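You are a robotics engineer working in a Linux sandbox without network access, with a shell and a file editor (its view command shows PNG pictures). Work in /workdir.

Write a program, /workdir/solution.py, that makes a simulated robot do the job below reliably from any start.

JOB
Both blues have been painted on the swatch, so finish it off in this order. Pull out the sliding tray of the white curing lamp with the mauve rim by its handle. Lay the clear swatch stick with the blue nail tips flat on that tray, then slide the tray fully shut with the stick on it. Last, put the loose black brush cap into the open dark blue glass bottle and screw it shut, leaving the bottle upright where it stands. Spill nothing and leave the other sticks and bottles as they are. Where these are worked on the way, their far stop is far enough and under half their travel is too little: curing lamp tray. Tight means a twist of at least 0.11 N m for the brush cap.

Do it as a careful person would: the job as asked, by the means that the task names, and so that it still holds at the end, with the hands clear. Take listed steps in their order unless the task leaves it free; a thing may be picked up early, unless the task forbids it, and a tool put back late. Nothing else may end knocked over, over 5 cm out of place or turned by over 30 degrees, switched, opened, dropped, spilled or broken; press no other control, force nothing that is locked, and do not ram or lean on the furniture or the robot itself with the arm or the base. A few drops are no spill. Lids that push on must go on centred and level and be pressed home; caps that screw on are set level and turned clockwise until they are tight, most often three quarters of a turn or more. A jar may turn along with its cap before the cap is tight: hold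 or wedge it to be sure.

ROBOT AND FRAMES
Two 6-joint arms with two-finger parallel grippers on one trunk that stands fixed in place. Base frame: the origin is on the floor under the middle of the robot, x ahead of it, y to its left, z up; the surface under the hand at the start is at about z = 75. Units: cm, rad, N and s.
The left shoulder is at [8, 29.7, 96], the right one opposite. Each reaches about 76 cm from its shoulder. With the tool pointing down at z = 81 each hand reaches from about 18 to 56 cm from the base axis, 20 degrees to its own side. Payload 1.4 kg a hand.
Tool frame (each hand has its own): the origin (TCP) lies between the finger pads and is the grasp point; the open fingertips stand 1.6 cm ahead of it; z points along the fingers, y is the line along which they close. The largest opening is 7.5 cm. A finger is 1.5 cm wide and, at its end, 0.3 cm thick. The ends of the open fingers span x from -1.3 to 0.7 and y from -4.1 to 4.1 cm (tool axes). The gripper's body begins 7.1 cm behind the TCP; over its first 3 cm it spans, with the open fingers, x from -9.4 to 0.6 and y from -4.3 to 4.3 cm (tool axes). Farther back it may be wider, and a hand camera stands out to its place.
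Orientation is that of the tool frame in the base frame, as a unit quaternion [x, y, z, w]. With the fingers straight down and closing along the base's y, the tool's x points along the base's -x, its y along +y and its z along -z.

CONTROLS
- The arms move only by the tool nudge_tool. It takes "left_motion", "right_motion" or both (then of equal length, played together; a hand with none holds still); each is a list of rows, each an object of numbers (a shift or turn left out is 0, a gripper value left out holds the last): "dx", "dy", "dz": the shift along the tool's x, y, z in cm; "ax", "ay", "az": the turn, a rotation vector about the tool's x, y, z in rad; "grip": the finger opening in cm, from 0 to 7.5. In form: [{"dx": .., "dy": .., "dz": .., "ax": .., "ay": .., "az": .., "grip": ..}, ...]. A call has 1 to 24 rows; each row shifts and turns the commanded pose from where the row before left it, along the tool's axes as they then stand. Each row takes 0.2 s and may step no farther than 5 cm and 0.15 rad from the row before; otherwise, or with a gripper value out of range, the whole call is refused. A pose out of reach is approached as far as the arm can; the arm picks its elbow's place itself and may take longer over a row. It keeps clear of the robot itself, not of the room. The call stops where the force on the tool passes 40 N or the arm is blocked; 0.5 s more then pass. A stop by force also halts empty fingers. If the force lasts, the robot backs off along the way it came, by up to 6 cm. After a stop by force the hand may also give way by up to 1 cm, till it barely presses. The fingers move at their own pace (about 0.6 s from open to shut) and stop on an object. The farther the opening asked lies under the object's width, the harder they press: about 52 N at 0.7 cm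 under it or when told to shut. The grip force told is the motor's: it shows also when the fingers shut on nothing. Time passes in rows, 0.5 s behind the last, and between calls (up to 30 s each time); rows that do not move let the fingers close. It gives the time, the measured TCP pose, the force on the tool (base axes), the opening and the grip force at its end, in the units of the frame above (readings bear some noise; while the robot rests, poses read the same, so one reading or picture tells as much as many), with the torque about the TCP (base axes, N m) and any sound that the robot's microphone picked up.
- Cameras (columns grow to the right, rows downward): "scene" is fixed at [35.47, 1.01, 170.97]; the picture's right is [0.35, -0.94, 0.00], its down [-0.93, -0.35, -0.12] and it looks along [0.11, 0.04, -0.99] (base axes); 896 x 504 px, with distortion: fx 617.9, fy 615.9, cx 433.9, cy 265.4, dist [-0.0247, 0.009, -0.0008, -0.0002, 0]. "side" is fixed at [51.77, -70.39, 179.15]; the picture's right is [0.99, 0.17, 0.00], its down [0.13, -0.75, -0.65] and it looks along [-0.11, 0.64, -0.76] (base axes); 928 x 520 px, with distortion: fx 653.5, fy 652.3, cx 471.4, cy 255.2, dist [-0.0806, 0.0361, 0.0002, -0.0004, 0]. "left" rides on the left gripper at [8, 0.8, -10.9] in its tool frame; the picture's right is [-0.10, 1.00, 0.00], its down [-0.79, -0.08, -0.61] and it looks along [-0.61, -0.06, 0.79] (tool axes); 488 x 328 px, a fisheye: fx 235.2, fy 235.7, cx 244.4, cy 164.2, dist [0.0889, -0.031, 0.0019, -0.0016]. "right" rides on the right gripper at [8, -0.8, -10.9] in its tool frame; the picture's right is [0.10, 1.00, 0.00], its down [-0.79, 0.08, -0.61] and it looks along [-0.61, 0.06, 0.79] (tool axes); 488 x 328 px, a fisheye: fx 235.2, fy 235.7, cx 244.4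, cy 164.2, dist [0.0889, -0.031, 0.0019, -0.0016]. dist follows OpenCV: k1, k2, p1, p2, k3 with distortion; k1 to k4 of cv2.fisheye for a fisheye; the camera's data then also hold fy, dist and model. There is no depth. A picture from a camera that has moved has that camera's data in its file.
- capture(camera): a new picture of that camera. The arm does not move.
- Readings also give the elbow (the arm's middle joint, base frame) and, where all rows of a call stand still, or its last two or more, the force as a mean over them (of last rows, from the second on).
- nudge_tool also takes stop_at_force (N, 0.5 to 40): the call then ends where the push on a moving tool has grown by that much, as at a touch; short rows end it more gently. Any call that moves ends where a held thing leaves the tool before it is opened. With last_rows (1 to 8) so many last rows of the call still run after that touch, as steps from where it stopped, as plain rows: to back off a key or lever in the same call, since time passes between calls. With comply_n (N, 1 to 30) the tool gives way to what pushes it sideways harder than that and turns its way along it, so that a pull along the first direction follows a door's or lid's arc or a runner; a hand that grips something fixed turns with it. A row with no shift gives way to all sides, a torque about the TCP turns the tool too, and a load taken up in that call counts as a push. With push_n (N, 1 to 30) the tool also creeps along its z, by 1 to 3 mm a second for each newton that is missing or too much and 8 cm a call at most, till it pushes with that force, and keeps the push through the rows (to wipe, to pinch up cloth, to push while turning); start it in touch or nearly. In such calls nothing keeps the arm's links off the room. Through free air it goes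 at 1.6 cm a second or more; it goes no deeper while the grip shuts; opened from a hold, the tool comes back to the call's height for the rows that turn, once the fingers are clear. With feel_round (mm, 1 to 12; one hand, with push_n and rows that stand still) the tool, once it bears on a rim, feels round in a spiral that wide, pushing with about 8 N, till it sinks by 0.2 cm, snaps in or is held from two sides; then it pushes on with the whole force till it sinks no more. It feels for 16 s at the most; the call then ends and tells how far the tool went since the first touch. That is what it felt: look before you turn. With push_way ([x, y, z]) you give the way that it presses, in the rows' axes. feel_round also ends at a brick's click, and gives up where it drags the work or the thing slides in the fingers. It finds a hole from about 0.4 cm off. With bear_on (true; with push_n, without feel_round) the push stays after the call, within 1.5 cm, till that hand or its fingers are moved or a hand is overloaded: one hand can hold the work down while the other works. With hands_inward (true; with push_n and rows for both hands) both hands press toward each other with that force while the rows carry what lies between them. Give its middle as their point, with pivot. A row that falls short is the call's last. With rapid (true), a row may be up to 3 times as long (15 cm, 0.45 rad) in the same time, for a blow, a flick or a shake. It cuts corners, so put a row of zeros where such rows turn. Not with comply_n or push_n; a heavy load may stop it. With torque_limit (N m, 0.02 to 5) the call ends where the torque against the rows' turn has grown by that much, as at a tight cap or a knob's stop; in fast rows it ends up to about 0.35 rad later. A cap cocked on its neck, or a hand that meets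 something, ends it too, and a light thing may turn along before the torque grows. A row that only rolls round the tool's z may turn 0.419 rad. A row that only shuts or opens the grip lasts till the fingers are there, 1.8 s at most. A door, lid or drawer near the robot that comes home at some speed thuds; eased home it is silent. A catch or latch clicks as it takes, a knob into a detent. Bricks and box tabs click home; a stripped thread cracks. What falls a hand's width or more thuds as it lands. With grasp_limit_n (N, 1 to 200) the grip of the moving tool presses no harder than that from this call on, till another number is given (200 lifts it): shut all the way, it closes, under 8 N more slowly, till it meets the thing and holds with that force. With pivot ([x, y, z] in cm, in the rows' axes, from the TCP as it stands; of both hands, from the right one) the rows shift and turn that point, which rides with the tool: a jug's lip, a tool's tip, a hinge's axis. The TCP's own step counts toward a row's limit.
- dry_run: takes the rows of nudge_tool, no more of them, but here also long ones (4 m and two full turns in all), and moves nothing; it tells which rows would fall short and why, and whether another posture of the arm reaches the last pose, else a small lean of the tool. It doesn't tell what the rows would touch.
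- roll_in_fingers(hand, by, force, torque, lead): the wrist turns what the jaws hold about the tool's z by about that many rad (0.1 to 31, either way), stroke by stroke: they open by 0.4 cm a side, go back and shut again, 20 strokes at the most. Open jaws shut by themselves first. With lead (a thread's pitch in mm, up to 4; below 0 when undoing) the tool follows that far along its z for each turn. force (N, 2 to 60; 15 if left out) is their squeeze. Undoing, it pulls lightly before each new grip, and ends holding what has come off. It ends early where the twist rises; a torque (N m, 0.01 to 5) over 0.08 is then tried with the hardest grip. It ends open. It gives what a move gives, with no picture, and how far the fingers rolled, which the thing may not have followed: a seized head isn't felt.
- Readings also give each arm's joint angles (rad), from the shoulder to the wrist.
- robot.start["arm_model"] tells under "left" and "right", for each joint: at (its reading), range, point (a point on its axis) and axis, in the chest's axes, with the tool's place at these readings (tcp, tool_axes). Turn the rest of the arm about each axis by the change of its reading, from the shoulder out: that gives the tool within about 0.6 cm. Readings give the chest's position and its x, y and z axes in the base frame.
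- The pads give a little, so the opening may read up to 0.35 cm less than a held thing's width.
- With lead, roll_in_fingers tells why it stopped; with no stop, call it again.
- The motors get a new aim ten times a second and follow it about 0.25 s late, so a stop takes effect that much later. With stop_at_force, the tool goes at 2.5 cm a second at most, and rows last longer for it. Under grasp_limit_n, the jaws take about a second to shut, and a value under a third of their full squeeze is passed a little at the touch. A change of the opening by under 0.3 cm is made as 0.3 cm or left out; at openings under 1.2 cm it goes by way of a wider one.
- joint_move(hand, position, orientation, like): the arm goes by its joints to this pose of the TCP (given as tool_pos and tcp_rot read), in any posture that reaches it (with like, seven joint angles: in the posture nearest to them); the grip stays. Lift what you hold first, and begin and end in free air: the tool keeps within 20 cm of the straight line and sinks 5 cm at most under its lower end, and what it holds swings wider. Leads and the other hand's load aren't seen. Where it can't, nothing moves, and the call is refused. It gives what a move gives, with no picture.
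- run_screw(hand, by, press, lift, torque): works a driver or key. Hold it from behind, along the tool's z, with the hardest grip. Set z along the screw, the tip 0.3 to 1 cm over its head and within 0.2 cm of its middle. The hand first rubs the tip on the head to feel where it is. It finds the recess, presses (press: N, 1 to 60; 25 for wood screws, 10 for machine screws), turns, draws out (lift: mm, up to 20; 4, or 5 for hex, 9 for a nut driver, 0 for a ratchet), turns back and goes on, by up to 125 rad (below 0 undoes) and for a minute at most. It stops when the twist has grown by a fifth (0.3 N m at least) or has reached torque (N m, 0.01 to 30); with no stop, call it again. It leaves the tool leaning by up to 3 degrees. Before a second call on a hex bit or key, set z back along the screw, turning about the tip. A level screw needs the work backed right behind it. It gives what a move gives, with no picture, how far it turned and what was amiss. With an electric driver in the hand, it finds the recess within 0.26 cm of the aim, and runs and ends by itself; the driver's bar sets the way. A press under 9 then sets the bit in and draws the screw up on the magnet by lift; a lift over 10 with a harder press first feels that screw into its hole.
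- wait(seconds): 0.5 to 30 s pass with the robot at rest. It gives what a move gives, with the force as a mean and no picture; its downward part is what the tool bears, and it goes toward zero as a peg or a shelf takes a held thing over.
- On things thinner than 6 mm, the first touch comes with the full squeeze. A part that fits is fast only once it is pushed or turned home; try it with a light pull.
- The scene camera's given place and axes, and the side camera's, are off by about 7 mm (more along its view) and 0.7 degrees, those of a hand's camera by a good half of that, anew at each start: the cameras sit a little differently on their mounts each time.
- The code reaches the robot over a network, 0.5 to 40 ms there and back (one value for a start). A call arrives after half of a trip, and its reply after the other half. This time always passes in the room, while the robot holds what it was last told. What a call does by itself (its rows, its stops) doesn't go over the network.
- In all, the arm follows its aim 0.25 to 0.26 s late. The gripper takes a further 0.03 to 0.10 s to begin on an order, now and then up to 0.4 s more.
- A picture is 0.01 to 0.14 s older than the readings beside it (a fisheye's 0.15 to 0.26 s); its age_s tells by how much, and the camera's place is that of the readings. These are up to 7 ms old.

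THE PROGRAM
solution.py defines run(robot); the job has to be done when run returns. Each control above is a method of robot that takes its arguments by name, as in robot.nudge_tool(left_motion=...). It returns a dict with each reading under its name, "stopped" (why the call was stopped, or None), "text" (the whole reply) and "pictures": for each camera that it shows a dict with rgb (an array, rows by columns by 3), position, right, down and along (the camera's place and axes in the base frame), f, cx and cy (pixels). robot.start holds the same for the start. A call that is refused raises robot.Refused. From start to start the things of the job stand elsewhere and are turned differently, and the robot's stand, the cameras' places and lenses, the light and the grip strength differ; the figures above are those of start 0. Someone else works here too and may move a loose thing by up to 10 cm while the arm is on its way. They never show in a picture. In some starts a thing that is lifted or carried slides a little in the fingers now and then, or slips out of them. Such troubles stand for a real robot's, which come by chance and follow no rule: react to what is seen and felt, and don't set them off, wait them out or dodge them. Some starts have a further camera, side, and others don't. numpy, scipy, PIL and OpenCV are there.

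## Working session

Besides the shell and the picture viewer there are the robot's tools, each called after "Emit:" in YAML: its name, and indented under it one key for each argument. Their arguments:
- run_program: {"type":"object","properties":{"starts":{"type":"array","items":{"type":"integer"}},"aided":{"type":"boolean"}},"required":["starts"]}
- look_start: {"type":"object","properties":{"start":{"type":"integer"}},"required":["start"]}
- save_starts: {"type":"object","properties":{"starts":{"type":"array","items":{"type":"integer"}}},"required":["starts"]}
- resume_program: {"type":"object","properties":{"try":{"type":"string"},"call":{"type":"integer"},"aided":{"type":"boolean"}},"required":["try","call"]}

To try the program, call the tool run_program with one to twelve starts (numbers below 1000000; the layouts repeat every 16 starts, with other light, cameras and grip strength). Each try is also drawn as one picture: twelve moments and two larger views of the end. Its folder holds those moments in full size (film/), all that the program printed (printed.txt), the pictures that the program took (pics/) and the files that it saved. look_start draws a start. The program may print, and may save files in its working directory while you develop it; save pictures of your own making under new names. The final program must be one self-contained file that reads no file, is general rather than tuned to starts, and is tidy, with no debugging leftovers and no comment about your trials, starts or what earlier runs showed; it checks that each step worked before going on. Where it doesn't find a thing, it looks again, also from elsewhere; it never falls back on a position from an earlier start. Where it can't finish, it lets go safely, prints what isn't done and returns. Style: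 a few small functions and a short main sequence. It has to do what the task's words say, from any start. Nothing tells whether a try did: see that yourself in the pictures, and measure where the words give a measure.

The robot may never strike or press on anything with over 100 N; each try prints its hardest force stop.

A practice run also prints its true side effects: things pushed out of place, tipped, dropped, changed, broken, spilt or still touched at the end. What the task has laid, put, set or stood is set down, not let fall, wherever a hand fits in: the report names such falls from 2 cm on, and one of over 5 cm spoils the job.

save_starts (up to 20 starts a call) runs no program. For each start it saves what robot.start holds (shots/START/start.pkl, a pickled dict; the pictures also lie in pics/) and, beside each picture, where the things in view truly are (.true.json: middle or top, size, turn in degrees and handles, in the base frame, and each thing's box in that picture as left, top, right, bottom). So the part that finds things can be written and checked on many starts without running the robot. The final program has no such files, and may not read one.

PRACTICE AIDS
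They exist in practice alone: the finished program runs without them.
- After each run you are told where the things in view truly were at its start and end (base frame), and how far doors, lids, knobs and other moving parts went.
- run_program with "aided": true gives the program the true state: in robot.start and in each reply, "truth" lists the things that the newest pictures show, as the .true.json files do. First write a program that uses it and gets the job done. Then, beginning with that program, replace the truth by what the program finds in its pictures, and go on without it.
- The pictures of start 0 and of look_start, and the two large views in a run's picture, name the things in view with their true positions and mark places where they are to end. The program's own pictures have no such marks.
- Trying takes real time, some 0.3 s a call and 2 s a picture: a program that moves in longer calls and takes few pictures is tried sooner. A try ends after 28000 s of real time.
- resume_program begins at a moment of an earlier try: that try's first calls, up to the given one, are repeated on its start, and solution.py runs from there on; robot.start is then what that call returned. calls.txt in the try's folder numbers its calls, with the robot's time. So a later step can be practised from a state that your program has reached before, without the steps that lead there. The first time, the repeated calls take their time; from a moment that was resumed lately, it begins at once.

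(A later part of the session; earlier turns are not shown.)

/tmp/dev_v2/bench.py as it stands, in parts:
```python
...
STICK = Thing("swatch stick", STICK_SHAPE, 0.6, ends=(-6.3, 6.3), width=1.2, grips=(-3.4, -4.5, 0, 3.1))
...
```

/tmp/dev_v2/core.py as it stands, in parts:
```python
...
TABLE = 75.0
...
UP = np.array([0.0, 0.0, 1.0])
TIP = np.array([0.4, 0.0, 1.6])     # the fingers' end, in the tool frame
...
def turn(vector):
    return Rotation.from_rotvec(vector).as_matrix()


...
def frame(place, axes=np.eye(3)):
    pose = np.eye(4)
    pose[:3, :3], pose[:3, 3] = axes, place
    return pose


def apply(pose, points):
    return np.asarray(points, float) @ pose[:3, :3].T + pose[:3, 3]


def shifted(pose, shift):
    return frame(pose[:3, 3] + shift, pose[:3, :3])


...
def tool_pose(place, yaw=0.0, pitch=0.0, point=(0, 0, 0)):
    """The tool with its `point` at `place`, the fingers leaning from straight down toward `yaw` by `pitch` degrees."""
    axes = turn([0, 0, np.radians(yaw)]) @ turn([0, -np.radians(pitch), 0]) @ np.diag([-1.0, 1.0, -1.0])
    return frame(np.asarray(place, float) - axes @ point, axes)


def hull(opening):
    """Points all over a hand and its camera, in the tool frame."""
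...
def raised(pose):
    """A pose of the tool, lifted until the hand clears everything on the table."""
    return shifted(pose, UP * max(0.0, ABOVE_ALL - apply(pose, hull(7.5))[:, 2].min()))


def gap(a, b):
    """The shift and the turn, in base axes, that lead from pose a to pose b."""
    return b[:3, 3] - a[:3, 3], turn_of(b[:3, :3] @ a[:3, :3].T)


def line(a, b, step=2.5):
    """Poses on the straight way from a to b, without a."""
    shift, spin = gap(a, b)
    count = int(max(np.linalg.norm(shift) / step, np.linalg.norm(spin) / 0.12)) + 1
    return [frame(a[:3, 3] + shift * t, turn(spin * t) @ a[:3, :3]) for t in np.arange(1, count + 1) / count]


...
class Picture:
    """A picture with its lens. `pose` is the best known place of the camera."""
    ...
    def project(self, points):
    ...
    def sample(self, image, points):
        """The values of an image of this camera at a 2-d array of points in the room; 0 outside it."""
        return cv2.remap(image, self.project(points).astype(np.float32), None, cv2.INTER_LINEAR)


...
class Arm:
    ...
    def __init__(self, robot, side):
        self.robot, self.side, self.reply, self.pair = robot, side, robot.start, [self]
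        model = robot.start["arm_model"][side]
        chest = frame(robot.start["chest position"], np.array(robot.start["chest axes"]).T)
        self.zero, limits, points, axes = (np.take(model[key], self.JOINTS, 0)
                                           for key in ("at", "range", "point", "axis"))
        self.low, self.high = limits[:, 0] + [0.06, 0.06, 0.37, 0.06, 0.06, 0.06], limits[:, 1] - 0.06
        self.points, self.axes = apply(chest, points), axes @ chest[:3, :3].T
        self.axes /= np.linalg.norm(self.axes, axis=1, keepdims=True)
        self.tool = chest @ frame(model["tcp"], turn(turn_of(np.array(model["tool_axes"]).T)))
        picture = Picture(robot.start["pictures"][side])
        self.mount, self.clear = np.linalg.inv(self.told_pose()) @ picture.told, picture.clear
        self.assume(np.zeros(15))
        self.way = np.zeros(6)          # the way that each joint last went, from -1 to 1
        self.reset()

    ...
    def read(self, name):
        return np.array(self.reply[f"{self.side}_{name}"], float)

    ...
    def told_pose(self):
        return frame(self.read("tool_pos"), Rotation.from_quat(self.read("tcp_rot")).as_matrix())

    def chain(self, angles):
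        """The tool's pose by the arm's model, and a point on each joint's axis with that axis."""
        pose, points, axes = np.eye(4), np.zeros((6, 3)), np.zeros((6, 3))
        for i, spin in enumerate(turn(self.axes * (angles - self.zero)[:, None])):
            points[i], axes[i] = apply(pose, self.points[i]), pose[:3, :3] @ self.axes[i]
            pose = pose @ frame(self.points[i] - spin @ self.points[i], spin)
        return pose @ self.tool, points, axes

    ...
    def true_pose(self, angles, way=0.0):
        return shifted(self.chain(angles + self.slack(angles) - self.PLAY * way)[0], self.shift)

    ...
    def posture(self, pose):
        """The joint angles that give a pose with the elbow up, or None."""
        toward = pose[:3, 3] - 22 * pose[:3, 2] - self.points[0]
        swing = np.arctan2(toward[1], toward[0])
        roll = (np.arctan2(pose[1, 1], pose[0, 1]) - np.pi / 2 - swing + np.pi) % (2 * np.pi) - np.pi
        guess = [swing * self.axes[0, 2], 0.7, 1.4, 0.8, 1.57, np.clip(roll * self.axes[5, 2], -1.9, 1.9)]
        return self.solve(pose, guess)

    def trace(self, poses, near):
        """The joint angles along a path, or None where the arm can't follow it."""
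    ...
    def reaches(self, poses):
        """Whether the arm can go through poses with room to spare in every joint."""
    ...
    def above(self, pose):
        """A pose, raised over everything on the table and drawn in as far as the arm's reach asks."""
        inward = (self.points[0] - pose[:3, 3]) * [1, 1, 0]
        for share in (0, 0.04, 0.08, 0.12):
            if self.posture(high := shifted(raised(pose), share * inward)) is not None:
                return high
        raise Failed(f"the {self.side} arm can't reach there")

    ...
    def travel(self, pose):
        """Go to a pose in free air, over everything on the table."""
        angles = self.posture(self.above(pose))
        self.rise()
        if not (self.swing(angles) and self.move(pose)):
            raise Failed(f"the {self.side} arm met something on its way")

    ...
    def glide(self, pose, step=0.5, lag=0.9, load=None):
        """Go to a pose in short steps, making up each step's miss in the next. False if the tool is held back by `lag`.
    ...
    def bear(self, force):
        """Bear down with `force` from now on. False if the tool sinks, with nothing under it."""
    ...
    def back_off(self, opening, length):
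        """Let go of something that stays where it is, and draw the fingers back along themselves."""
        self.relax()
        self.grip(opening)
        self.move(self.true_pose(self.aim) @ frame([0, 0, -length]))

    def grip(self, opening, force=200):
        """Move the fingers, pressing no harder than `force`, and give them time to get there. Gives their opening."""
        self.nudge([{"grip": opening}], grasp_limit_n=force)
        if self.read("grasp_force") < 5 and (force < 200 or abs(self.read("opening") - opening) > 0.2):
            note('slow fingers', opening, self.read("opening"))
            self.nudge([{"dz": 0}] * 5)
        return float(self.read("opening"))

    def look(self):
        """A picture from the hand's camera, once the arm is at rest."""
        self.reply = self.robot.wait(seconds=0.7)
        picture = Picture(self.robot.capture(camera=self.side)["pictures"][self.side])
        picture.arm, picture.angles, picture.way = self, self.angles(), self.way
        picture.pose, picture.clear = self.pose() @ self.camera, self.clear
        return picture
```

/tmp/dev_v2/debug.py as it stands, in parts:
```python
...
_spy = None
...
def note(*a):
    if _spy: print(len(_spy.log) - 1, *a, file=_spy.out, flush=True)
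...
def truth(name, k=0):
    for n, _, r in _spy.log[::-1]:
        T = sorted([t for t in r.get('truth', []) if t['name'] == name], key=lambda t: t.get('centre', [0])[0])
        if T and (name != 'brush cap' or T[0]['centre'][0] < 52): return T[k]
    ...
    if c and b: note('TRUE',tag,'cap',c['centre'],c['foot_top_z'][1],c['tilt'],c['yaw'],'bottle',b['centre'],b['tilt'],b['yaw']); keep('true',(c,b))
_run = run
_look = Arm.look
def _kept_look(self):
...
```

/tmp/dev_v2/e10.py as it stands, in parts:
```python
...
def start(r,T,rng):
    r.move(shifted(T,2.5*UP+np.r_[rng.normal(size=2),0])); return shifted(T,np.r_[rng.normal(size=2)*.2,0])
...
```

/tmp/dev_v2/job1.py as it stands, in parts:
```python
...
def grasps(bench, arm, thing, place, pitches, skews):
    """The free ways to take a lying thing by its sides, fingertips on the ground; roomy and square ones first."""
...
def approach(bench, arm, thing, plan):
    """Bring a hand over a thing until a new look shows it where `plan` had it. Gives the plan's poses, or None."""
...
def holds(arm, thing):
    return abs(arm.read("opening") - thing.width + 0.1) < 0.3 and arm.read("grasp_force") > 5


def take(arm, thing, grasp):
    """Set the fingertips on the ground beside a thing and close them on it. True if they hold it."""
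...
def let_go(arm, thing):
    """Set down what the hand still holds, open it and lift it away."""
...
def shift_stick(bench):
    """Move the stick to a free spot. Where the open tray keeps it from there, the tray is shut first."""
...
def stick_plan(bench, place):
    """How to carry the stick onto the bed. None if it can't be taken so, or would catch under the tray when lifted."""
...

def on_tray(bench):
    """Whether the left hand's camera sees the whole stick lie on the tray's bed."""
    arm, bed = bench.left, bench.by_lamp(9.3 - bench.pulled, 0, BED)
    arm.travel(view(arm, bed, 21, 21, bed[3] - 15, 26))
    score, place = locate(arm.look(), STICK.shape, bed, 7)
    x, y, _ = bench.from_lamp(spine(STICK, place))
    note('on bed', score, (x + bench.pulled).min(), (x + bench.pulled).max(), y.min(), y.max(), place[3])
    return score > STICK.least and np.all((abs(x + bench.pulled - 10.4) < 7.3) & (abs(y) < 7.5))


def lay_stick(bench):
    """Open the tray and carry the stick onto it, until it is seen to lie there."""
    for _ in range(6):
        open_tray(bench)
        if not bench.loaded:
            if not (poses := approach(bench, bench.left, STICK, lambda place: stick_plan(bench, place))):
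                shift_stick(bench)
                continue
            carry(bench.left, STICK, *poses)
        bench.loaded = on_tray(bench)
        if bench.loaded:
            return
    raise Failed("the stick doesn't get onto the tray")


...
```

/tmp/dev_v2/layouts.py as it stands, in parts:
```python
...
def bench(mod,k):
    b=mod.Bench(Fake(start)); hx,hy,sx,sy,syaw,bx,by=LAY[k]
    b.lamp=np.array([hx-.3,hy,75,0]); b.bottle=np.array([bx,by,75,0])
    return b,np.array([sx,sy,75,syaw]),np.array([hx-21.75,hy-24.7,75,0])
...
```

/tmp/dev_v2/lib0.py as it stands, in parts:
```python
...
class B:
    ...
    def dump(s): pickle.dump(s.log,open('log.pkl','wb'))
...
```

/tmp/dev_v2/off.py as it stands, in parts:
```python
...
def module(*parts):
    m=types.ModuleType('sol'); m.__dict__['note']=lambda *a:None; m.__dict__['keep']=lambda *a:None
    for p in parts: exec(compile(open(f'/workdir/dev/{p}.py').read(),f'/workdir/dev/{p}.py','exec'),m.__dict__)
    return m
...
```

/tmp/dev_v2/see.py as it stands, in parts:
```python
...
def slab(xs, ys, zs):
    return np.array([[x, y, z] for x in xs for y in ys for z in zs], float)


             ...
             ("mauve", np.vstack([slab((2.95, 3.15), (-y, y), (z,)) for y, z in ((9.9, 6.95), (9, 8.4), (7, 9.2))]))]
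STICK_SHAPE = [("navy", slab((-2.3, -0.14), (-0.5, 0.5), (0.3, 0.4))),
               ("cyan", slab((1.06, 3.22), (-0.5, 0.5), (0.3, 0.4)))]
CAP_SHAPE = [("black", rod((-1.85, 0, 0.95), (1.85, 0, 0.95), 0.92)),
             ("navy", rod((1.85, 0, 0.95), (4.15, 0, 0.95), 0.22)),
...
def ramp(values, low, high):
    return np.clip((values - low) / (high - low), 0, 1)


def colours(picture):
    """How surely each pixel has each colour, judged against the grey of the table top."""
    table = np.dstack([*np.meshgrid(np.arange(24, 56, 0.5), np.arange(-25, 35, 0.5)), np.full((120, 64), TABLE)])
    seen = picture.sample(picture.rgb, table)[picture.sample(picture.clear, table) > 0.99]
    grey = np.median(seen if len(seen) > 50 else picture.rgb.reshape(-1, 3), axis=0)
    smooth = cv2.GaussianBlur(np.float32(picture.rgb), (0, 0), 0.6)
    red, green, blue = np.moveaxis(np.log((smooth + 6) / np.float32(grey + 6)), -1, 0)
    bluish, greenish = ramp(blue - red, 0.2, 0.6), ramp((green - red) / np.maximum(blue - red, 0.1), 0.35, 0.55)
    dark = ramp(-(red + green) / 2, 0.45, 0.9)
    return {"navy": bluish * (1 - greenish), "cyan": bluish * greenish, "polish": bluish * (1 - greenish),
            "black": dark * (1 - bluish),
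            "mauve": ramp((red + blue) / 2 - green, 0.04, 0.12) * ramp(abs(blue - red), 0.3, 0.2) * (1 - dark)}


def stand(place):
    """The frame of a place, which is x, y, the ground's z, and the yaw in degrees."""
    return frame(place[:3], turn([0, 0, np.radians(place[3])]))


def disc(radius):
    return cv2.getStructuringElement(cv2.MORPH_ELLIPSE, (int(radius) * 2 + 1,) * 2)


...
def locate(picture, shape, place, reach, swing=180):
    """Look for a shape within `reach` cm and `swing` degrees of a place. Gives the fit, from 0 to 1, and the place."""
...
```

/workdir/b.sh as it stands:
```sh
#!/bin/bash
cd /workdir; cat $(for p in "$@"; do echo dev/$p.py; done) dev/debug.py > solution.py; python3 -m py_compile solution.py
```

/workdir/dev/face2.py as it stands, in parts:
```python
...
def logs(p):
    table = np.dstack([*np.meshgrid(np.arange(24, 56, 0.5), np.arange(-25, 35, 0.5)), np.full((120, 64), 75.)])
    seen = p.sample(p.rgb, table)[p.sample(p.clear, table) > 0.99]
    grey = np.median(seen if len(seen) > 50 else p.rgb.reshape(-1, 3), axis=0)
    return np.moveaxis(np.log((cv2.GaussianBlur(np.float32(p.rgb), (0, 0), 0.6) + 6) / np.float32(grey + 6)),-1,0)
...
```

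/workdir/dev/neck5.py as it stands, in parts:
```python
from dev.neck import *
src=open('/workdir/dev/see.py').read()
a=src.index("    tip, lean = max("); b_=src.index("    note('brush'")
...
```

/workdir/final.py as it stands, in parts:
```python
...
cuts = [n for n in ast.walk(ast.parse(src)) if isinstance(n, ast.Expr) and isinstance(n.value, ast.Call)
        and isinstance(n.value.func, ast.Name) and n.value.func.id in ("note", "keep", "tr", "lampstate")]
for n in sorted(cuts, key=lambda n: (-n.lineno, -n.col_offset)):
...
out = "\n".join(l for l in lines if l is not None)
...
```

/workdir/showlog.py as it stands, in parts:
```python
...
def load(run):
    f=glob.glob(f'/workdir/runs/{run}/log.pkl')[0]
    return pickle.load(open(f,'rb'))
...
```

```bash
cd /workdir; cat > dev/face4.py <<'E'
import sys,pickle; sys.path.insert(0,'/workdir')
from dev.off import *
import cv2
mod=module('core','calib','see','bench')
exec(open('dev/face2.py').read().split('def logs')[1].split('def variants')[0].join(['def logs','']))
D=pickle.load(open('/tmp/face_a.pkl','rb'))
rows=pickle.load(open('/tmp/face_rows0.pkl','rb'))+pickle.load(open('/tmp/face_rows1.pkl','rb'))
R={(r[4],r[5]):r for r in rows}; out={}
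for run,i,cam,t,data,pose in D:
    if (run,i) not in R: continue
    r=R[run,i]; s,d=r[3]['A']
    if s<.6: continue
    p=mod.Picture(data); p.pose=pose
    pl=np.r_[t['centre'][:2],t['centre'][2]-.2,t['yaw']]+d
    red,green,blue=logs(p)
    v=[]
    for xs in((-1.9,-.5),(1.4,2.9)):
        pts=mod.apply(mod.stand(pl),mod.slab(np.linspace(*xs,8),(-.2,0,.2),(.35,)))[None]
        v+=[np.median(p.sample(blue-red,pts)),np.median(p.sample(red,pts))]
    out.setdefault((cam,r[1],r[2]),[]).append(v)
    if abs(d[3]+180)%360-180>20 and not r[1]: print('odd',run,i,cam,s,d,r[3][''])
    if not r[1] and v[0]<.8: print('pale',run,i,cam,s,v,r[3][''])
for k,v in sorted(out.items()):
    print(k,len(v))
    for n,c in zip(('navy b-r','navy r','cyan b-r','cyan r'),np.array(v).T): print('    ',n,np.percentile(c,[0,2,10,50,90,98,100]))
E
time python3 dev/face4.py
```

```text
odd 036_start104 163 scene 0.6330053806304932 [  0.29  -4.21   0.   178.5 ] (0.5634722113609314, array([-0.92, -0.38,  0.  ,  0.  ]))
pale 036_start104 163 scene 0.6330053806304932 [np.float32(0.5451662), np.float32(-0.34012407), np.float32(1.283829), np.float32(-0.912195)] (0.5634722113609314, array([-0.92, -0.38,  0.  ,  0.  ]))
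odd 037_start104 244 left 0.6651030778884888 [  2.12  -2.91   0.   179.  ] (0.48334407806396484, array([-0.45,  0.24,  0.  , -1.5 ]))
pale 037_start104 244 left 0.6651030778884888 [np.float32(0.5371481), np.float32(-0.5438174), np.float32(1.3598208), np.float32(-1.3551083)] (0.48334407806396484, array([-0.45,  0.24,  0.  , -1.5 ]))
odd 037_start106 221 left 0.6058563590049744 [  2.16  -2.67   0.   177.5 ] (0.28446561098098755, array([  2.  ,  -2.75,   0.  , 176.  ]))
pale 037_start106 221 left 0.6058563590049744 [np.float32(0.59739244), np.float32(-0.35752022), np.float32(1.4220855), np.float32(-1.3633189)] (0.28446561098098755, array([  2.  ,  -2.75,   0.  , 176.  ]))
pale 037_start106 226 scene 0.8966116309165955 [np.float32(0.7860352), np.float32(-0.68831766), np.float32(1.266834), np.float32(-0.8748101)] (0.8856444954872131, array([ 0.04, -0.33,  0.  , -0.5 ]))
pale 037_start106 255 left 0.7227498888969421 [np.float32(0.6322967), np.float32(-0.79512125), np.float32(1.314434), np.float32(-1.3485034)] (0.695986807346344, array([-0.54,  0.21,  0.  , -0.5 ]))
odd 037_start113 170 left 0.6559015512466431 [  2.29  -3.     0.   178.  ] (0.6046814322471619, array([-0.29,  0.12,  0.  , -2.5 ]))
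pale 037_start113 170 left 0.6559015512466431 [np.float32(0.63511086), np.float32(-0.5616426), np.float32(1.4102509), np.float32(-1.4124594)] (0.6046814322471619, array([-0.29,  0.12,  0.  , -2.5 ]))
odd 041_start200 268 left 0.6148882508277893 [  2.75  -2.33   0.   179.  ] (0.23687215149402618, array([  2.75,  -2.5 ,   0.  , 171.  ]))
pale 041_start200 268 left 0.6148882508277893 [np.float32(0.77284396), np.float32(-0.6210574), np.float32(1.5795941), np.float32(-1.3525009)] (0.23687215149402618, array([  2.75,  -2.5 ,   0.  , 171.  ]))
pale 041_start202 5 scene 0.8236686587333679 [np.float32(0.79160583), np.float32(-0.78759897), np.float32(1.025404), np.float32(-0.6109002)] (0.8600196242332458, array([-0.12, -0.46,  0.  , -0.5 ]))
pale 041_start202 199 left 0.6505008935928345 [np.float32(0.0), np.float32(0.0), np.float32(1.4138429), np.float32(-1.3850291)] (0.6232794523239136, array([-0.58,  0.24,  0.  , -2.  ]))
pale 041_start203 5 scene 0.8036646842956543 [np.float32(0.76215816), np.float32(-0.82559806), np.float32(0.9911523), np.float32(-0.67950904)] (0.8376717567443848, array([ 1.08, -1.25,  0.  ,  0.  ]))
odd 042_start200 228 left 0.6235368251800537 [  2.2   -2.66   0.   178.5 ] (0.43780404329299927, array([-0.28,  0.54,  0.  , -3.  ]))
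pale 042_start200 228 left 0.6235368251800537 [np.float32(0.64183235), np.float32(-0.62406635), np.float32(1.4267852), np.float32(-1.4349375)] (0.43780404329299927, array([-0.28,  0.54,  0.  , -3.  ]))
pale 042_start209 170 left 0.6945903897285461 [np.float32(0.099038415), np.float32(-0.13516095), np.float32(1.406073), np.float32(-1.3894842)] (0.6753219962120056, array([-0.45, -0.17,  0.  , -1.  ]))
pale 042_start212 114 scene 0.6144481897354126 [np.float32(0.62544733), np.float32(-0.33275205), np.float32(1.1940858), np.float32(-0.8214443)] (0.29333338141441345, array([  -2.25,    1.25,    0.  , -189.  ]))
pale 042_start214 5 scene 0.8044643998146057 [np.float32(0.7790451), np.float32(-0.7198659), np.float32(1.0266032), np.float32(-0.6780869)] (0.8541030287742615, array([-0.79,  0.  ,  0.  ,  1.  ]))
pale 042_start214 136 scene 0.8006120324134827 [np.float32(0.7736209), np.float32(-0.7143842), np.float32(1.0251167), np.float32(-0.688719)] (0.8530388474464417, array([-0.79,  0.  ,  0.  ,  1.  ]))
pale 042_start215 5 scene 0.8328030705451965 [np.float32(0.79692495), np.float32(-0.70541346), np.float32(1.1255113), np.float32(-0.6588046)] (0.8707588911056519, array([-1.92, -0.58,  0.  ,  0.5 ]))
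pale 042_start215 113 scene 0.8284963369369507 [np.float32(0.7630278), np.float32(-0.6375501), np.float32(0.98000133), np.float32(-0.90045947)] (0.8406911492347717, array([-1.92, -0.54,  0.  ,  1.  ]))
pale 042_start215 135 scene 0.8314248919487 [np.float32(0.7912701), np.float32(-0.7044273), np.float32(1.117948), np.float32(-0.65804255)] (0.8694612383842468, array([-1.92, -0.58,  0.  ,  0.5 ]))
pale 042_start215 169 left 0.6389106512069702 [np.float32(0.0), np.float32(0.0), np.float32(1.3952377), np.float32(-1.3854055)] (0.6087484359741211, array([-0.5,  0. ,  0. , -1.5]))
pale 045_start214 5 scene 0.8044643998146057 [np.float32(0.7790451), np.float32(-0.7198659), np.float32(1.0266032), np.float32(-0.6780869)] (0.8541030287742615, array([-0.79,  0.  ,  0.  ,  1.  ]))
pale 045_start214 136 scene 0.7985872626304626 [np.float32(0.7822621), np.float32(-0.71787417), np.float32(1.0305467), np.float32(-0.6958771)] (0.8529365658760071, array([-0.79,  0.  ,  0.  ,  1.  ]))
odd 048_start305 214 left 0.6390920877456665 [  2.25  -2.87   0.   178.5 ] (0.2972699999809265, array([  2.  ,  -2.75,   0.  , 180.  ]))
pale 048_start305 214 left 0.6390920877456665 [np.float32(0.6215831), np.float32(-0.5696634), np.float32(1.4043629), np.float32(-1.4246812)] (0.2972699999809265, array([  2.  ,  -2.75,   0.  , 180.  ]))
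pale 049_start305 231 scene 0.8444182872772217 [np.float32(0.76825124), np.float32(-0.7236942), np.float32(0.8692483), np.float32(-0.56747955)] (0.8432226777076721, array([ 1.46,  0.75,  0.  , -0.5 ]))
pale 049_start305 249 scene 0.8445484638214111 [np.float32(0.7701243), np.float32(-0.724995), np.float32(0.8773285), np.float32(-0.5664031)] (0.8431987166404724, array([ 1.46,  0.75,  0.  , -0.5 ]))
pale 049_start305 587 scene 0.8430384993553162 [np.float32(0.7993665), np.float32(-0.72385657), np.float32(0.91698825), np.float32(-0.6094185)] (0.8481895923614502, array([ 1.5 ,  0.75,  0.  , -0.5 ]))
('left', False, False) 134
     navy b-r [0.77 0.85 1.2  1.43 1.57 1.61 1.65]
     navy r [-1.68 -1.66 -1.55 -1.43 -1.13 -0.71 -0.62]
     cyan b-r [0.   0.99 1.23 1.5  1.61 1.65 1.71]
     cyan r [-1.35 -1.3  -1.24 -1.08 -0.8  -0.51  0.  ]
('left', False, True) 141
     navy b-r [0.   0.45 1.   1.24 1.38 1.44 1.51]
     navy r [-1.78 -1.7  -1.55 -1.27 -0.98 -0.31  0.  ]
     cyan b-r [0.   0.81 1.15 1.38 1.57 1.67 1.77]
     cyan r [-1.68 -1.49 -1.36 -1.08 -0.76 -0.55  0.  ]
('left', True, False) 26
     navy b-r [0.13 0.15 0.18 0.29 0.4  0.4  0.4 ]
     navy r [-0.51 -0.49 -0.42 -0.31  0.09  0.12  0.13]
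     cyan b-r [0.4  0.4  0.41 0.49 0.56 0.57 0.58]
     cyan r [-0.3  -0.29 -0.28 -0.24  0.28  0.33  0.33]
('left', True, True) 3
     navy b-r [0.35 0.35 0.37 0.44 0.48 0.49 0.49]
     navy r [-0.47 -0.47 -0.47 -0.46 -0.33 -0.3  -0.3 ]
     cyan b-r [0.68 0.68 0.68 0.69 0.72 0.73 0.73]
     cyan r [-0.41 -0.41 -0.41 -0.39 -0.35 -0.34 -0.34]
('right', True, False) 12
     navy b-r [0.31 0.31 0.31 0.31 0.32 0.32 0.33]
     navy r [-0.24 -0.24 -0.24 -0.19 -0.15 -0.15 -0.15]
     cyan b-r [0.43 0.44 0.45 0.47 0.47 0.48 0.48]
     cyan r [-0.22 -0.22 -0.21 -0.17 -0.13 -0.13 -0.13]
('scene', False, False) 274
     navy b-r [0.55 0.77 0.83 0.98 1.2  1.27 1.4 ]
     navy r [-1.38 -1.35 -1.23 -1.   -0.8  -0.71 -0.33]
     cyan b-r [0.66 0.9  1.01 1.17 1.3  1.46 1.52]
     cyan r [-1.26 -1.11 -0.98 -0.79 -0.62 -0.55 -0.49]
('scene', False, True) 24
     navy b-r [0.79 0.84 0.92 1.05 1.23 1.32 1.32]
     navy r [-1.35 -1.35 -1.24 -1.08 -0.88 -0.76 -0.69]
     cyan b-r [1.03 1.06 1.11 1.21 1.31 1.37 1.38]
     cyan r [-0.97 -0.96 -0.94 -0.87 -0.71 -0.67 -0.65]
('scene', True, False) 12
     navy b-r [0.26 0.26 0.27 0.31 0.32 0.32 0.32]
     navy r [-0.35 -0.34 -0.34 -0.32 -0.3  -0.3  -0.3 ]
     cyan b-r [0.42 0.42 0.43 0.46 0.47 0.47 0.47]
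     cyan r [-0.28 -0.28 -0.28 -0.26 -0.24 -0.23 -0.23]
('scene', True, True) 4
     navy b-r [0.46 0.46 0.46 0.47 0.48 0.48 0.48]
     navy r [-0.45 -0.45 -0.45 -0.44 -0.44 -0.44 -0.44]
     cyan b-r [0.76 0.76 0.76 0.76 0.77 0.77 0.77]
     cyan r [-0.43 -0.43 -0.43 -0.42 -0.41 -0.41 -0.41]
real	0m5.007s
user	0m4.000s
sys	0m1.091s
```

```bash
cd /workdir; python3 - <<'E'
import re
p='dev/see.py'; s=open(p).read()
s=s.replace('''STICK_SHAPE = [("navy", slab((-2.3, -0.14), (-0.5, 0.5), (0.3, 0.4))),
               ("cyan", slab((1.06, 3.22), (-0.5, 0.5), (0.3, 0.4)))]
''','''STICK_SHAPE = [("navy tip", slab((-2.3, -0.14), (-0.5, 0.5), (0.3, 0.4))),
               ("cyan tip", slab((1.06, 3.22), (-0.5, 0.5), (0.3, 0.4)))]
BACK_SHAPE = [("pale " + colour, corners) for colour, corners in STICK_SHAPE]       # the stick lying on its face
''')
s=s.replace('''    return {"navy": bluish * (1 - greenish), "cyan": bluish * greenish, "polish": bluish * (1 - greenish),
            "black": dark * (1 - bluish),
''','''    tint = blue - red - np.float32(cv2.medianBlur(np.uint8(255 * ramp(blue - red, -1, 1)), 41)) / 127 + 1
    pale = ramp(tint, 0.08, 0.22) * ramp(cv2.dilate(tint, disc(4)), 0.78, 0.64)
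    either = np.maximum(bluish, pale)
    return {"navy": bluish * (1 - greenish), "polish": bluish * (1 - greenish), "black": dark * (1 - bluish),
            "navy tip": either * (1 - greenish), "pale navy tip": pale * (1 - greenish),
            "cyan tip": either * greenish, "pale cyan tip": pale * greenish,
''')
open(p,'w').write(s)
E
cat > dev/face5.py <<'E'
import sys,pickle,time; sys.path.insert(0,'/workdir')
from dev.off import *
from itertools import product
mod=module('core','calib','see','bench')
D=pickle.load(open('/tmp/face_a.pkl','rb')); part=int(sys.argv[1]); out=[]
rows=pickle.load(open('/tmp/face_rows0.pkl','rb'))+pickle.load(open('/tmp/face_rows1.pkl','rb'))
R={(r[4],r[5]):r for r in rows}
for n,(run,i,cam,t,data,pose) in enumerate(D):
    if n%2!=part or (run,i) not in R: continue
    p=mod.Picture(data); p.pose=pose
    pl=np.r_[t['centre'][:2],t['centre'][2]-.2,0]
    s,q=mod.locate(p,mod.STICK_SHAPE,pl,8); b,_=mod.locate(p,mod.BACK_SHAPE,pl,8); f=0
    if n%8<2:
        fits=[mod.locate(p,mod.STICK_SHAPE,[x,y,75,0],17) for x,y in product((33,60),(0,32,-32))]
        f=max([f[0] for f in fits if np.hypot(*(f[1]-pl)[:2])>5],default=0)
    d=q-np.r_[pl[:3],t['yaw']]; r=R[run,i]
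    out.append((cam,r[1],r[2],run,i,r[3][''][0],s,b,f,np.hypot(*(d-r[3][''][1])[:2]),abs((d[3]-r[3][''][1][3]+180)%360-180)))
pickle.dump(out,open(f'/tmp/face5_{part}.pkl','wb'))
E
cat > dev/face6.py <<'E'
import pickle,numpy as np
np.set_printoptions(precision=2,suppress=True,linewidth=170)
O=pickle.load(open('/tmp/face5_0.pkl','rb'))+pickle.load(open('/tmp/face5_1.pkl','rb'))
for k in sorted({o[:3] for o in O}):
    A=np.array([o[5:] for o in O if o[:3]==k and (k[1] or o[5]>.6)]); print(k,len(A))
    for n,c in zip('old new back false dxy dyaw'.split(),A.T): print('   ',n,np.percentile(c,[0,3,20,50,97,100]))
for o in O:
    if not o[1] and ((o[5]>.6)!=(o[6]>.6) or o[7]>.45 or o[8]>.5): print(o[:5],np.array(o[5:]))
E
time (OMP_NUM_THREADS=1 python3 dev/face5.py 0 & OMP_NUM_THREADS=1 python3 dev/face5.py 1; wait); python3 dev/face6.py
```

```text
('left', False, False) 133
    old [0.61 0.84 0.86 0.87 0.89 0.89]
    new [0.61 0.84 0.85 0.87 0.89 0.89]
    back [0.   0.   0.   0.01 0.06 0.13]
    false [0.   0.   0.   0.   0.14 0.22]
    dxy [0.   0.   0.   0.   0.01 0.06]
    dyaw [0.  0.  0.  0.  0.  0.5]
('left', False, True) 135
    old [0.6  0.68 0.81 0.84 0.89 0.9 ]
    new [0.6  0.68 0.81 0.84 0.89 0.9 ]
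    back [0.   0.   0.   0.02 0.11 0.22]
    false [0.   0.   0.   0.   0.13 0.19]
    dxy [0.   0.   0.   0.   0.06 0.06]
    dyaw [0.  0.  0.  0.  0.  0.5]
('left', True, False) 30
    old [0.02 0.02 0.22 0.25 0.52 0.52]
    new [0.09 0.09 0.68 0.74 0.85 0.86]
    back [0.09 0.09 0.55 0.73 0.85 0.86]
    false [0.   0.   0.   0.   0.13 0.16]
    dxy [0.   0.   0.04 0.2  4.19 4.33]
    dyaw [  0.     0.43   0.5    1.   177.69 179.  ]
('left', True, True) 3
    old [0.58 0.58 0.59 0.62 0.67 0.68]
    new [0.8  0.8  0.81 0.83 0.84 0.84]
    back [0.46 0.47 0.55 0.69 0.71 0.72]
    false [0.   0.   0.   0.   0.11 0.12]
    dxy [0.   0.   0.02 0.04 0.05 0.05]
    dyaw [1.   1.   1.   1.   1.94 2.  ]
('right', True, False) 12
    old [0.28 0.28 0.28 0.29 0.41 0.41]
    new [0.83 0.83 0.83 0.84 0.85 0.85]
    back [0.83 0.83 0.83 0.84 0.85 0.85]
    false [0.   0.   0.   0.   0.11 0.16]
    dxy [0.   0.01 0.04 0.1  0.21 0.21]
    dyaw [0.   0.   0.   1.   1.83 2.  ]
('scene', False, False) 272
    old [0.75 0.84 0.86 0.87 0.88 0.89]
    new [0.77 0.84 0.86 0.87 0.88 0.89]
    back [0.   0.   0.01 0.04 0.12 0.14]
    false [0.   0.   0.   0.   0.21 0.56]
    dxy [0.   0.   0.   0.   0.04 0.06]
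    dyaw [0. 0. 0. 0. 0. 1.]
('scene', False, True) 24
    old [0.8  0.8  0.85 0.87 0.89 0.89]
    new [0.8  0.8  0.85 0.87 0.89 0.89]
    back [0.   0.   0.   0.05 0.08 0.1 ]
    false [0.   0.   0.   0.   0.35 0.66]
    dxy [0.   0.   0.   0.   0.02 0.06]
    dyaw [0. 0. 0. 0. 0. 0.]
('scene', True, False) 12
    old [0.21 0.21 0.22 0.44 0.45 0.45]
    new [0.82 0.82 0.83 0.85 0.86 0.86]
    back [0.82 0.82 0.83 0.85 0.86 0.86]
    false [0.   0.   0.   0.   0.15 0.22]
    dxy [0.   0.   0.04 0.05 0.12 0.12]
    dyaw [1.   1.   1.   1.25 3.5  3.5 ]
('scene', True, True) 4
    old [0.64 0.65 0.66 0.67 0.67 0.67]
    new [0.79 0.79 0.79 0.79 0.79 0.79]
    back [0.19 0.19 0.19 0.2  0.2  0.2 ]
    false [0.   0.   0.   0.   0.17 0.18]
    dxy [0.06 0.06 0.06 0.06 0.06 0.06]
    dyaw [0.  0.  0.  0.5 1.  1. ]
('scene', False, True, '037_start111', 198) [0.89 0.89 0.08 0.66 0.   0.  ]
('scene', False, False, '041_start203', 5) [0.84 0.84 0.09 0.56 0.04 0.  ]
real	2m6.444s
user	4m2.731s
sys	0m4.689s
```

```bash
cd /workdir; cat > dev/hand2.py <<'E'
import sys; sys.path.insert(0,'/workdir')
from dev.layouts import *
from itertools import product
m=module('core','calib','see','bench','job1'); b,_,_=bench(m,2)
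def off(P,side,along=0,back=0): return m.frame(P,m.turn([-side*np.pi/2,0,0]))@m.tool_pose([along,0,back],0,13,m.TIP)
stick=m.apply(np.linalg.inv(m.tool_pose([0,0,0],0,13,m.TIP)),m.slab(np.linspace(-6.3,10.1,9),(0,),(0.3,)))
H=np.vstack([m.hull(3.5),stick])
def sw(arm,qa,qb,pts=H,other=None):
    P=np.array([m.apply(arm.true_pose(q),pts) for q in np.linspace(qa,qb,40)])
    J=np.array([arm.chain(q)[1] for q in np.linspace(qa,qb,40)])
    s='minz %.1f minx %.1f maxx %.1f y %.0f..%.0f wristz %.1f'%(P[...,2].min(),P[...,0].min(),P[...,0].max(),P[...,1].min(),P[...,1].max(),J[:,3:,2].min())
    if other is not None: s+=' apart %.1f'%np.linalg.norm(P.reshape(-1,1,3)-other,axis=-1).min()
    return s
for P in([48,0,92],[48,0,89],[44,0,92],[46,0,88]):
    print(P); L,R=b.left,b.right
    ql=L.posture(L.above(off(P,1))); qr=R.posture(R.above(off(P,-1,-3.8,5)))
    print(' left',np.degrees(ql),'right',np.degrees(qr),L.reaches([off(P,1),off(P,1,0,5)]),R.reaches([off(P,-1,-3.8,5),off(P,-1,-3.8,-1.1)]))
    lh=m.apply(off(P,1),np.vstack([m.hull(1.2),stick[:7]])); rh=m.apply(off(P,-1,-3.8,-1.1),np.vstack([m.hull(1.2),stick]))
    print(' fingers apart',np.linalg.norm(m.apply(off(P,1),m.hull(1.2))[:,None]-m.apply(off(P,-1,-3.8,-1.1),m.hull(1.2)),axis=-1).min())
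    for x,y,yaw in((36,28,-70),(36,28,110),(32,18,90),(30,8,0),(28,25,40),(40,30,-30),(35,10,-100)):
        g=next(m.grasps(b,L,m.STICK._replace(grips=(0,)),np.array([x,y,75,yaw]),(13,),(0,)),None)
        if g is None: print('  none',x,y,yaw); continue
        print('  from',x,y,yaw,yp(g),sw(L,L.posture(L.above(g)),ql))
    park=lambda a:a.posture(m.tool_pose([28,42*np.sign(a.points[0,1]),100]))
    print('  right comes',sw(R,park(R),qr,m.hull(3.5),lh))
    print('  left goes',sw(L,L.posture(L.above(off(P,1,0,5))),park(L),m.hull(3.5),rh))
    rest=m.tool_pose([34,12,76.5],105,13,m.TIP)
    print('  right lays',sw(R,R.posture(R.above(off(P,-1,-3.8,-1.1))),R.posture(R.above(rest))),R.reaches([m.raised(rest),m.shifted(rest,-2*m.UP)]))
E
python3 dev/hand2.py
```

```text
[48, 0, 92]
 left [ 14.65  48.95 109.08 -68.94  27.67  90.01] right [  9.06  43.54 122.52 -76.9   22.05  90.  ] True True
 fingers apart 1.7069687420067186
  from 36 28 -70 -70/13 minz 81.7 minx 28.4 maxx 61.2 y 0..43 wristz 92.9
  from 36 28 110 -70/13 minz 81.7 minx 28.4 maxx 61.2 y 0..43 wristz 92.9
  from 32 18 90 -90/13 minz 81.9 minx 27.7 maxx 58.8 y -1..33 wristz 92.9
  none 30 8 0
  none 28 25 40
  from 40 30 -30 -30/13 minz 82.6 minx 25.6 maxx 63.5 y 0..40 wristz 92.9
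  from 35 10 -100 -100/13 minz 81.0 minx 29.5 maxx 58.8 y -5..25 wristz 92.9
  right comes minz 88.4 minx 16.0 maxx 57.8 y -46..-5 wristz 92.8 apart 5.4
  left goes minz 88.4 minx 16.0 maxx 60.0 y 5..46 wristz 92.8 apart 4.3
  right lays minz 80.1 minx 27.9 maxx 57.3 y -14..24 wristz 92.8 True
[48, 0, 89]
 left [ 14.65  48.95 109.08 -68.94  27.67  90.01] right [  9.06  43.54 122.52 -76.9   22.05  90.  ] True False
 fingers apart 1.7069687420067186
  from 36 28 -70 -70/13 minz 81.7 minx 28.4 maxx 61.2 y 0..43 wristz 92.9
  from 36 28 110 -70/13 minz 81.7 minx 28.4 maxx 61.2 y 0..43 wristz 92.9
  from 32 18 90 -90/13 minz 81.9 minx 27.7 maxx 58.8 y -1..33 wristz 92.9
  none 30 8 0
  none 28 25 40
  from 40 30 -30 -30/13 minz 82.6 minx 25.6 maxx 63.5 y 0..40 wristz 92.9
  from 35 10 -100 -100/13 minz 81.0 minx 29.5 maxx 58.8 y -5..25 wristz 92.9
  right comes minz 88.4 minx 16.0 maxx 57.8 y -46..-5 wristz 92.8 apart 5.6
  left goes minz 88.4 minx 16.0 maxx 60.0 y 5..46 wristz 92.8 apart 4.5
  right lays minz 80.1 minx 27.9 maxx 57.3 y -14..24 wristz 92.8 True
[44, 0, 92]
 left [ 16.1   44.45 120.14 -75.48  29.11  90.01] right [ 10.08  39.75 132.9  -83.47  23.07  90.  ] True False
 fingers apart 1.7069687420067186
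  from 36 28 -70 -70/13 minz 81.1 minx 28.2 maxx 58.4 y 0..43 wristz 92.8
  from 36 28 110 -70/13 minz 81.1 minx 28.2 maxx 58.4 y 0..43 wristz 92.8
  from 32 18 90 -90/13 minz 81.3 minx 27.1 maxx 55.5 y -1..33 wristz 92.8
  none 30 8 0
  none 28 25 40
  from 40 30 -30 -30/13 minz 82.1 minx 25.6 maxx 61.2 y 0..40 wristz 92.8
  from 35 10 -100 -100/13 minz 80.4 minx 29.2 maxx 55.6 y -5..25 wristz 92.8
  right comes minz 87.5 minx 16.0 maxx 55.8 y -46..-5 wristz 92.8 apart 5.4
  left goes minz 88.4 minx 16.0 maxx 57.7 y 5..46 wristz 92.8 apart 4.3
  right lays minz 79.5 minx 25.4 maxx 54.7 y -14..24 wristz 92.4 True
[46, 0, 88]
 left [ 15.34  46.61 114.73 -72.24  28.36  90.01] right [  9.54  41.56 127.79 -80.19  22.54  90.  ] False False
 fingers apart 1.7069687420067186
  from 36 28 -70 -70/13 minz 81.4 minx 28.3 maxx 59.8 y 0..43 wristz 92.8
  from 36 28 110 -70/13 minz 81.4 minx 28.3 maxx 59.8 y 0..43 wristz 92.8
  from 32 18 90 -90/13 minz 81.6 minx 27.6 maxx 57.1 y -1..33 wristz 92.8
  none 30 8 0
  none 28 25 40
  from 40 30 -30 -30/13 minz 82.3 minx 25.6 maxx 62.3 y 0..40 wristz 92.8
  from 35 10 -100 -100/13 minz 80.7 minx 29.5 maxx 57.1 y -5..25 wristz 92.8
  right comes minz 88.0 minx 16.0 maxx 56.8 y -46..-5 wristz 92.8 apart 6.0
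  left goes minz 88.4 minx 16.0 maxx 58.8 y 5..46 wristz 92.8 apart 5.0
  right lays minz 79.8 minx 27.4 maxx 56.0 y -14..24 wristz 92.6 True
```

```bash
cd /workdir; cat > /tmp/fp.py <<'E'
import sys,pickle; sys.path.insert(0,'/workdir')
from dev.off import *
from itertools import product
import cv2
mod=module('core','calib','see','bench')
D=pickle.load(open('/tmp/face_a.pkl','rb')); ims=[]
for run,i,cam,t,data,pose in D:
    if (run,i) in (('037_start111',198),('041_start203',5)):
        p=mod.Picture(data); p.pose=pose
        fits=[mod.locate(p,mod.STICK_SHAPE,[x,y,75,0],17) for x,y in product((33,60),(0,32,-32))]
        f=max([f for f in fits if np.hypot(*(f[1][:2]-t['centre'][:2]))>5],key=lambda f:f[0]); print(run,f,t['centre'])
        u,v=p.project(f[1][:3]).astype(int); sl=np.s_[max(v-50,0):max(v-50,0)+100,max(u-50,0):max(u-50,0)+100]
        c=p.colours; m=np.uint8(255*np.dstack([c['navy tip'],c['cyan tip'],c['cyan tip']*0]))
        ims+=[cv2.resize(np.ascontiguousarray(a[sl]),(300,300),interpolation=cv2.INTER_NEAREST) for a in (p.rgb,m)]
cv2.imwrite('/tmp/fp.png',np.hstack(ims)[...,::-1])
E
python3 /tmp/fp.py
```

```text
037_start111 (0.65966796875, array([ 49.  ,  16.84,  75.  , -55.5 ])) [51.3, 12.4, 76.6]
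041_start203 (0.5641577839851379, array([  43.96,   10.79,   75.  , -166.5 ])) [38.9, 11.0, 75.2]
```

View /tmp/fp.png

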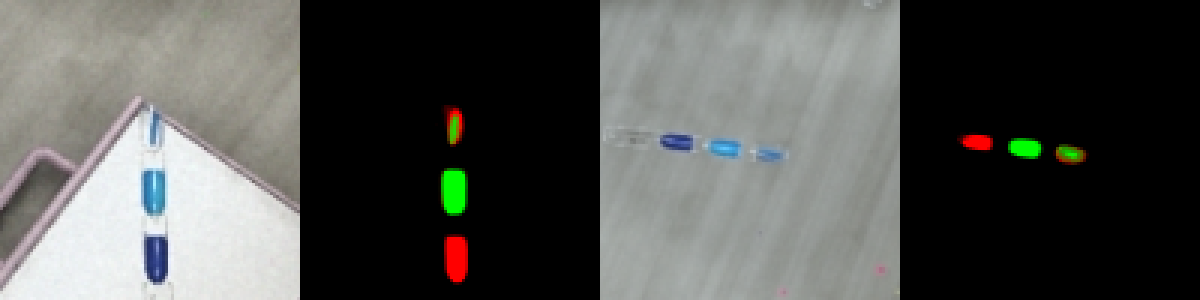

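```bash
cd /workdir; python3 - <<'E'
p='dev/see.py'; s=open(p).read()
s=s.replace('''BACK_SHAPE = [("pale " + colour, corners) for colour, corners in STICK_SHAPE]       # the stick lying on its face
''','')
s=s.replace('''    pale = ramp(tint, 0.08, 0.22) * ramp(cv2.dilate(tint, disc(4)), 0.78, 0.64)
    either = np.maximum(bluish, pale)
''','''    pale = ramp(tint, 0.08, 0.22) * ramp(cv2.dilate(tint, disc(4)), 0.78, 0.64)     # paint seen through the stick
    paint = np.maximum(bluish, pale)
''')
s=s.replace('''            "navy tip": either * (1 - greenish), "pale navy tip": pale * (1 - greenish),
            "cyan tip": either * greenish, "pale cyan tip": pale * greenish,
''','''            "navy tip": paint * (1 - greenish), "cyan tip": paint * greenish, "pale": pale,
''')
open(p,'w').write(s)

p='dev/job1.py'; s=open(p).read()
s=s.replace('''def on_tray(bench):
    """Whether the left hand's camera sees the whole stick lie on the tray's bed."""
''','''def face_down(picture, near):
    """Whether a picture shows the stick near a place with its painted face down, so that the navy tip looks pale."""
    score, place = locate(picture, STICK.shape, [*near[:3], 0], 7)
    tip = apply(stand(place), slab(np.linspace(-1.9, -0.5, 8), (0,), (0.35,)))
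    note('face', score, picture.sample(picture.colours["pale"], tip[None]).mean())
    return score > STICK.least and picture.sample(picture.colours["pale"], tip[None]).mean() > 0.5


def offered(side, along=0.0, back=0.0):
    """A hand's pose at the stick that lies on its edge in the air between the hands. The left hand's side is 1."""
    return frame([48, 0, 92], turn([-side * np.pi / 2, 0, 0])) @ tool_pose([along, 0, back], 0, 13, TIP)


def turn_over(bench):
    """Pass the stick from the left hand to the right one, which takes it from its other face and lays it down."""
    left, right, by_middle = bench.left, bench.right, STICK._replace(grips=(0,))
    poses = approach(bench, left, STICK, lambda place: next(zip(grasps(bench, left, by_middle, place, (13,), (0,))), None))
    if not poses:
        return shift_stick(bench)
    if not take(left, STICK, poses[0]):
        return let_go(left, STICK)
    try:
        left.bear(0)
        left.travel(shifted(poses[0], 16 * UP))
        left.travel(offered(1))
        right.grip(3.5)
        right.travel(offered(-1, -3.8, 5))
        if right.glide(offered(-1, -3.8, -1.1)):
            right.grip(STICK.width - 0.33)
        note('passed', left.read('opening'), right.read('opening'), left.read('force'), right.read('force'), gap(offered(1), left.pose())[0], gap(offered(-1, -3.8, -1.1), right.pose())[0]); ts('passed')
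    finally:
        empty, holder, rest = right, left, poses[0]
        if holds(right, STICK):
            empty, holder, rest = left, right, tool_pose([34, 12, TABLE], 105, 13, TIP)
        empty.back_off(3.5, 5)
        empty.park()
        for up in (16, 1.5):
            if holds(holder, STICK):
                holder.travel(shifted(rest, up * UP))
        ts('over rest')
        let_go(holder, STICK)


def on_tray(bench):
    """Whether the left hand's camera sees the whole stick lie face up on the tray's bed."""
''')
s=s.replace('''    return score > STICK.least and np.all((abs(x + bench.pulled - 10.4) < 7.3) & (abs(y) < 7.5))
''','''    within = np.all((abs(x + bench.pulled - 10.4) < 7.3) & (abs(y) < 7.5))
    return score > STICK.least and within and not face_down(arm.picture, bed)
''')
s=s.replace('''            if not (poses := approach(bench, bench.left, STICK, lambda place: stick_plan(bench, place))):
                shift_stick(bench)
                continue
''','''            if not (poses := approach(bench, bench.left, STICK, lambda place: stick_plan(bench, place))):
                shift_stick(bench)
                continue
            if face_down(bench.left.picture, apply(poses[0], TIP)):
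                turn_over(bench)
                continue
''')
open(p,'w').write(s)
p='dev/core.py'; s=open(p).read()
s=s.replace('''        picture = Picture(self.robot.capture(camera=self.side)["pictures"][self.side])
        picture.arm,''','''        self.picture = picture = Picture(self.robot.capture(camera=self.side)["pictures"][self.side])
        picture.arm,''')
s=s.replace('''        picture = Picture(robot.start["pictures"][side])
        self.mount, self.clear = np.linalg.inv(self.told_pose()) @ picture.told, picture.clear
''','''        self.picture = Picture(robot.start["pictures"][side])       # the latest one from the hand's camera
        self.mount, self.clear = np.linalg.inv(self.told_pose()) @ self.picture.told, self.picture.clear
''')
open(p,'w').write(s)
p='dev/debug.py'; s=open(p).read()
s=s.replace('''_run = run
''','''def ts(tag):
    if 'truth' not in _spy.start: return
    for cam in ('scene', 'right', 'left'): _spy.capture(camera=cam)
    t = truth('blue swatch stick'); note('STICK', tag, t['centre'], 'yaw', t['yaw'], 'tilt', t['tilt'], t['foot_top_z'])
_run = run
''')
open(p,'w').write(s)
s=open('final.py').read().replace('"tr", "lampstate"','"tr", "ts", "lampstate"'); open('final.py','w').write(s)
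E
cat > dev/face7.py <<'E'
import sys,pickle,time; sys.path.insert(0,'/workdir')
from dev.off import *
mod=module('core','calib','see','bench','job1'); out=[]
mod.note=lambda *a: out.append((cam,t['tilt']>90,t['centre'][2]>76,run,i,*a[1:]))
D=pickle.load(open('/tmp/face_a.pkl','rb')); part=int(sys.argv[1])
for n,(run,i,cam,t,data,pose) in enumerate(D):
    if n%2!=part or 20<t['tilt']<160 or (cam=='scene' and t['tilt']<90 and n%6>1): continue
    p=mod.Picture(data); p.pose=pose
    mod.face_down(p,np.r_[t['centre'][:2],t['centre'][2]-.2])
pickle.dump(out,open(f'/tmp/face7_{part}.pkl','wb'))
E
time (OMP_NUM_THREADS=1 python3 dev/face7.py 0 & OMP_NUM_THREADS=1 python3 dev/face7.py 1; wait)
python3 - <<'E'
import pickle,numpy as np
np.set_printoptions(precision=2,suppress=True,linewidth=170)
O=pickle.load(open('/tmp/face7_0.pkl','rb'))+pickle.load(open('/tmp/face7_1.pkl','rb'))
for k in sorted({o[:3] for o in O}):
    A=np.array([o[6] for o in O if o[:3]==k and o[5]>.6]); print(k,len(A),np.percentile(A,[0,3,20,50,90,97,100]))
print([o for o in O if o[5]>.6 and (o[6]>.2 if not o[1] else o[6]<.75)])
E
cat > dev/hand3.py <<'E'
exec(open('/workdir/dev/hand2.py').read().split('for P in')[0])
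P=[48,0,92]; L,R=b.left,b.right; ql=L.posture(L.above(off(P,1))); n=bad=none=0; lo=[]
for x,y,yaw in product((24,28,32,36,40,44),(0,10,20,30,40),range(0,180,30)):
    g=next(m.grasps(b,L,m.STICK._replace(grips=(0,)),np.array([x,y,75,yaw]),(13,),(0,)),None); n+=1
    if g is None: none+=1; continue
    h=m.shifted(g,16*m.UP); q=L.posture(h)
    if q is None or L.trace(m.line(g,h),L.posture(g)) is None: bad+=1; print('bad',x,y,yaw); continue
    lo.append(min(m.apply(L.true_pose(q),H)[:,2].min() for q in np.linspace(q,ql,30)))
print(n,none,bad,np.percentile(lo,[0,10,50]))
rest=m.tool_pose([34,12,75],105,13,m.TIP)
print('right lays',sw(R,R.posture(R.above(off(P,-1,-3.8,-1.1))),R.posture(m.shifted(rest,16*m.UP))),R.reaches([m.shifted(rest,16*m.UP),m.shifted(rest,-2*m.UP)]))
E
python3 dev/hand3.py
```

```text
('left', False, False) 133 [0. 0. 0. 0. 0. 0. 0.]
('left', False, True) 135 [0. 0. 0. 0. 0. 0. 0.]
('left', True, False) 26 [0.56 0.57 0.7  0.99 1.   1.   1.  ]
('left', True, True) 3 [0.94 0.94 0.96 1.   1.   1.   1.  ]
('right', True, False) 12 [1. 1. 1. 1. 1. 1. 1.]
('scene', False, False) 102 [0. 0. 0. 0. 0. 0. 0.]
('scene', False, True) 7 [0.   0.   0.   0.   0.03 0.07 0.09]
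('scene', True, False) 12 [0.97 0.97 0.98 0.99 0.99 0.99 0.99]
('scene', True, True) 4 [0.97 0.97 0.99 1.   1.   1.   1.  ]
[('left', True, False, '042_start214', 238, 0.6928143501281738, np.float32(0.60016346)), ('left', True, False, '042_start214', 299, 0.6784294843673706, np.float32(0.56239927)), ('left', True, False, '042_start214', 360, 0.704505980014801, np.float32(0.6709231)), ('left', True, False, '042_start214', 421, 0.6773471236228943, np.float32(0.57725805)), ('left', True, False, '049_start303', 581, 0.7784351706504822, np.float32(0.7464601)), ('left', True, False, '049_start303', 644, 0.7346866726875305, np.float32(0.5860258)), ('left', True, False, '049_start303', 770, 0.7359108924865723, np.float32(0.6965343))]
bad 44 0 60
180 59 1 [81.23 83.33 85.57]
real	0m47.590s
user	1m30.696s
sys	0m2.174s
Traceback (most recent call last):
  File "/workdir/dev/hand3.py", line 11, in <module>
    print('right lays',sw(R,R.posture(R.above(off(P,-1,-3.8,-1.1))),R.posture(m.shifted(rest,16*m.UP))),R.reaches([m.shifted(rest,16*m.UP),m.shifted(rest,-2*m.UP)]))
                       ~~^^^^^^^^^^^^^^^^^^^^^^^^^^^^^^^^^^^^^^^^^^^^^^^^^^^^^^^^^^^^^^^^^^^^^^^^^^^^^^
  File "<string>", line 9, in sw
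TypeError: unsupported operand type(s) for -: 'NoneType' and 'float'
```

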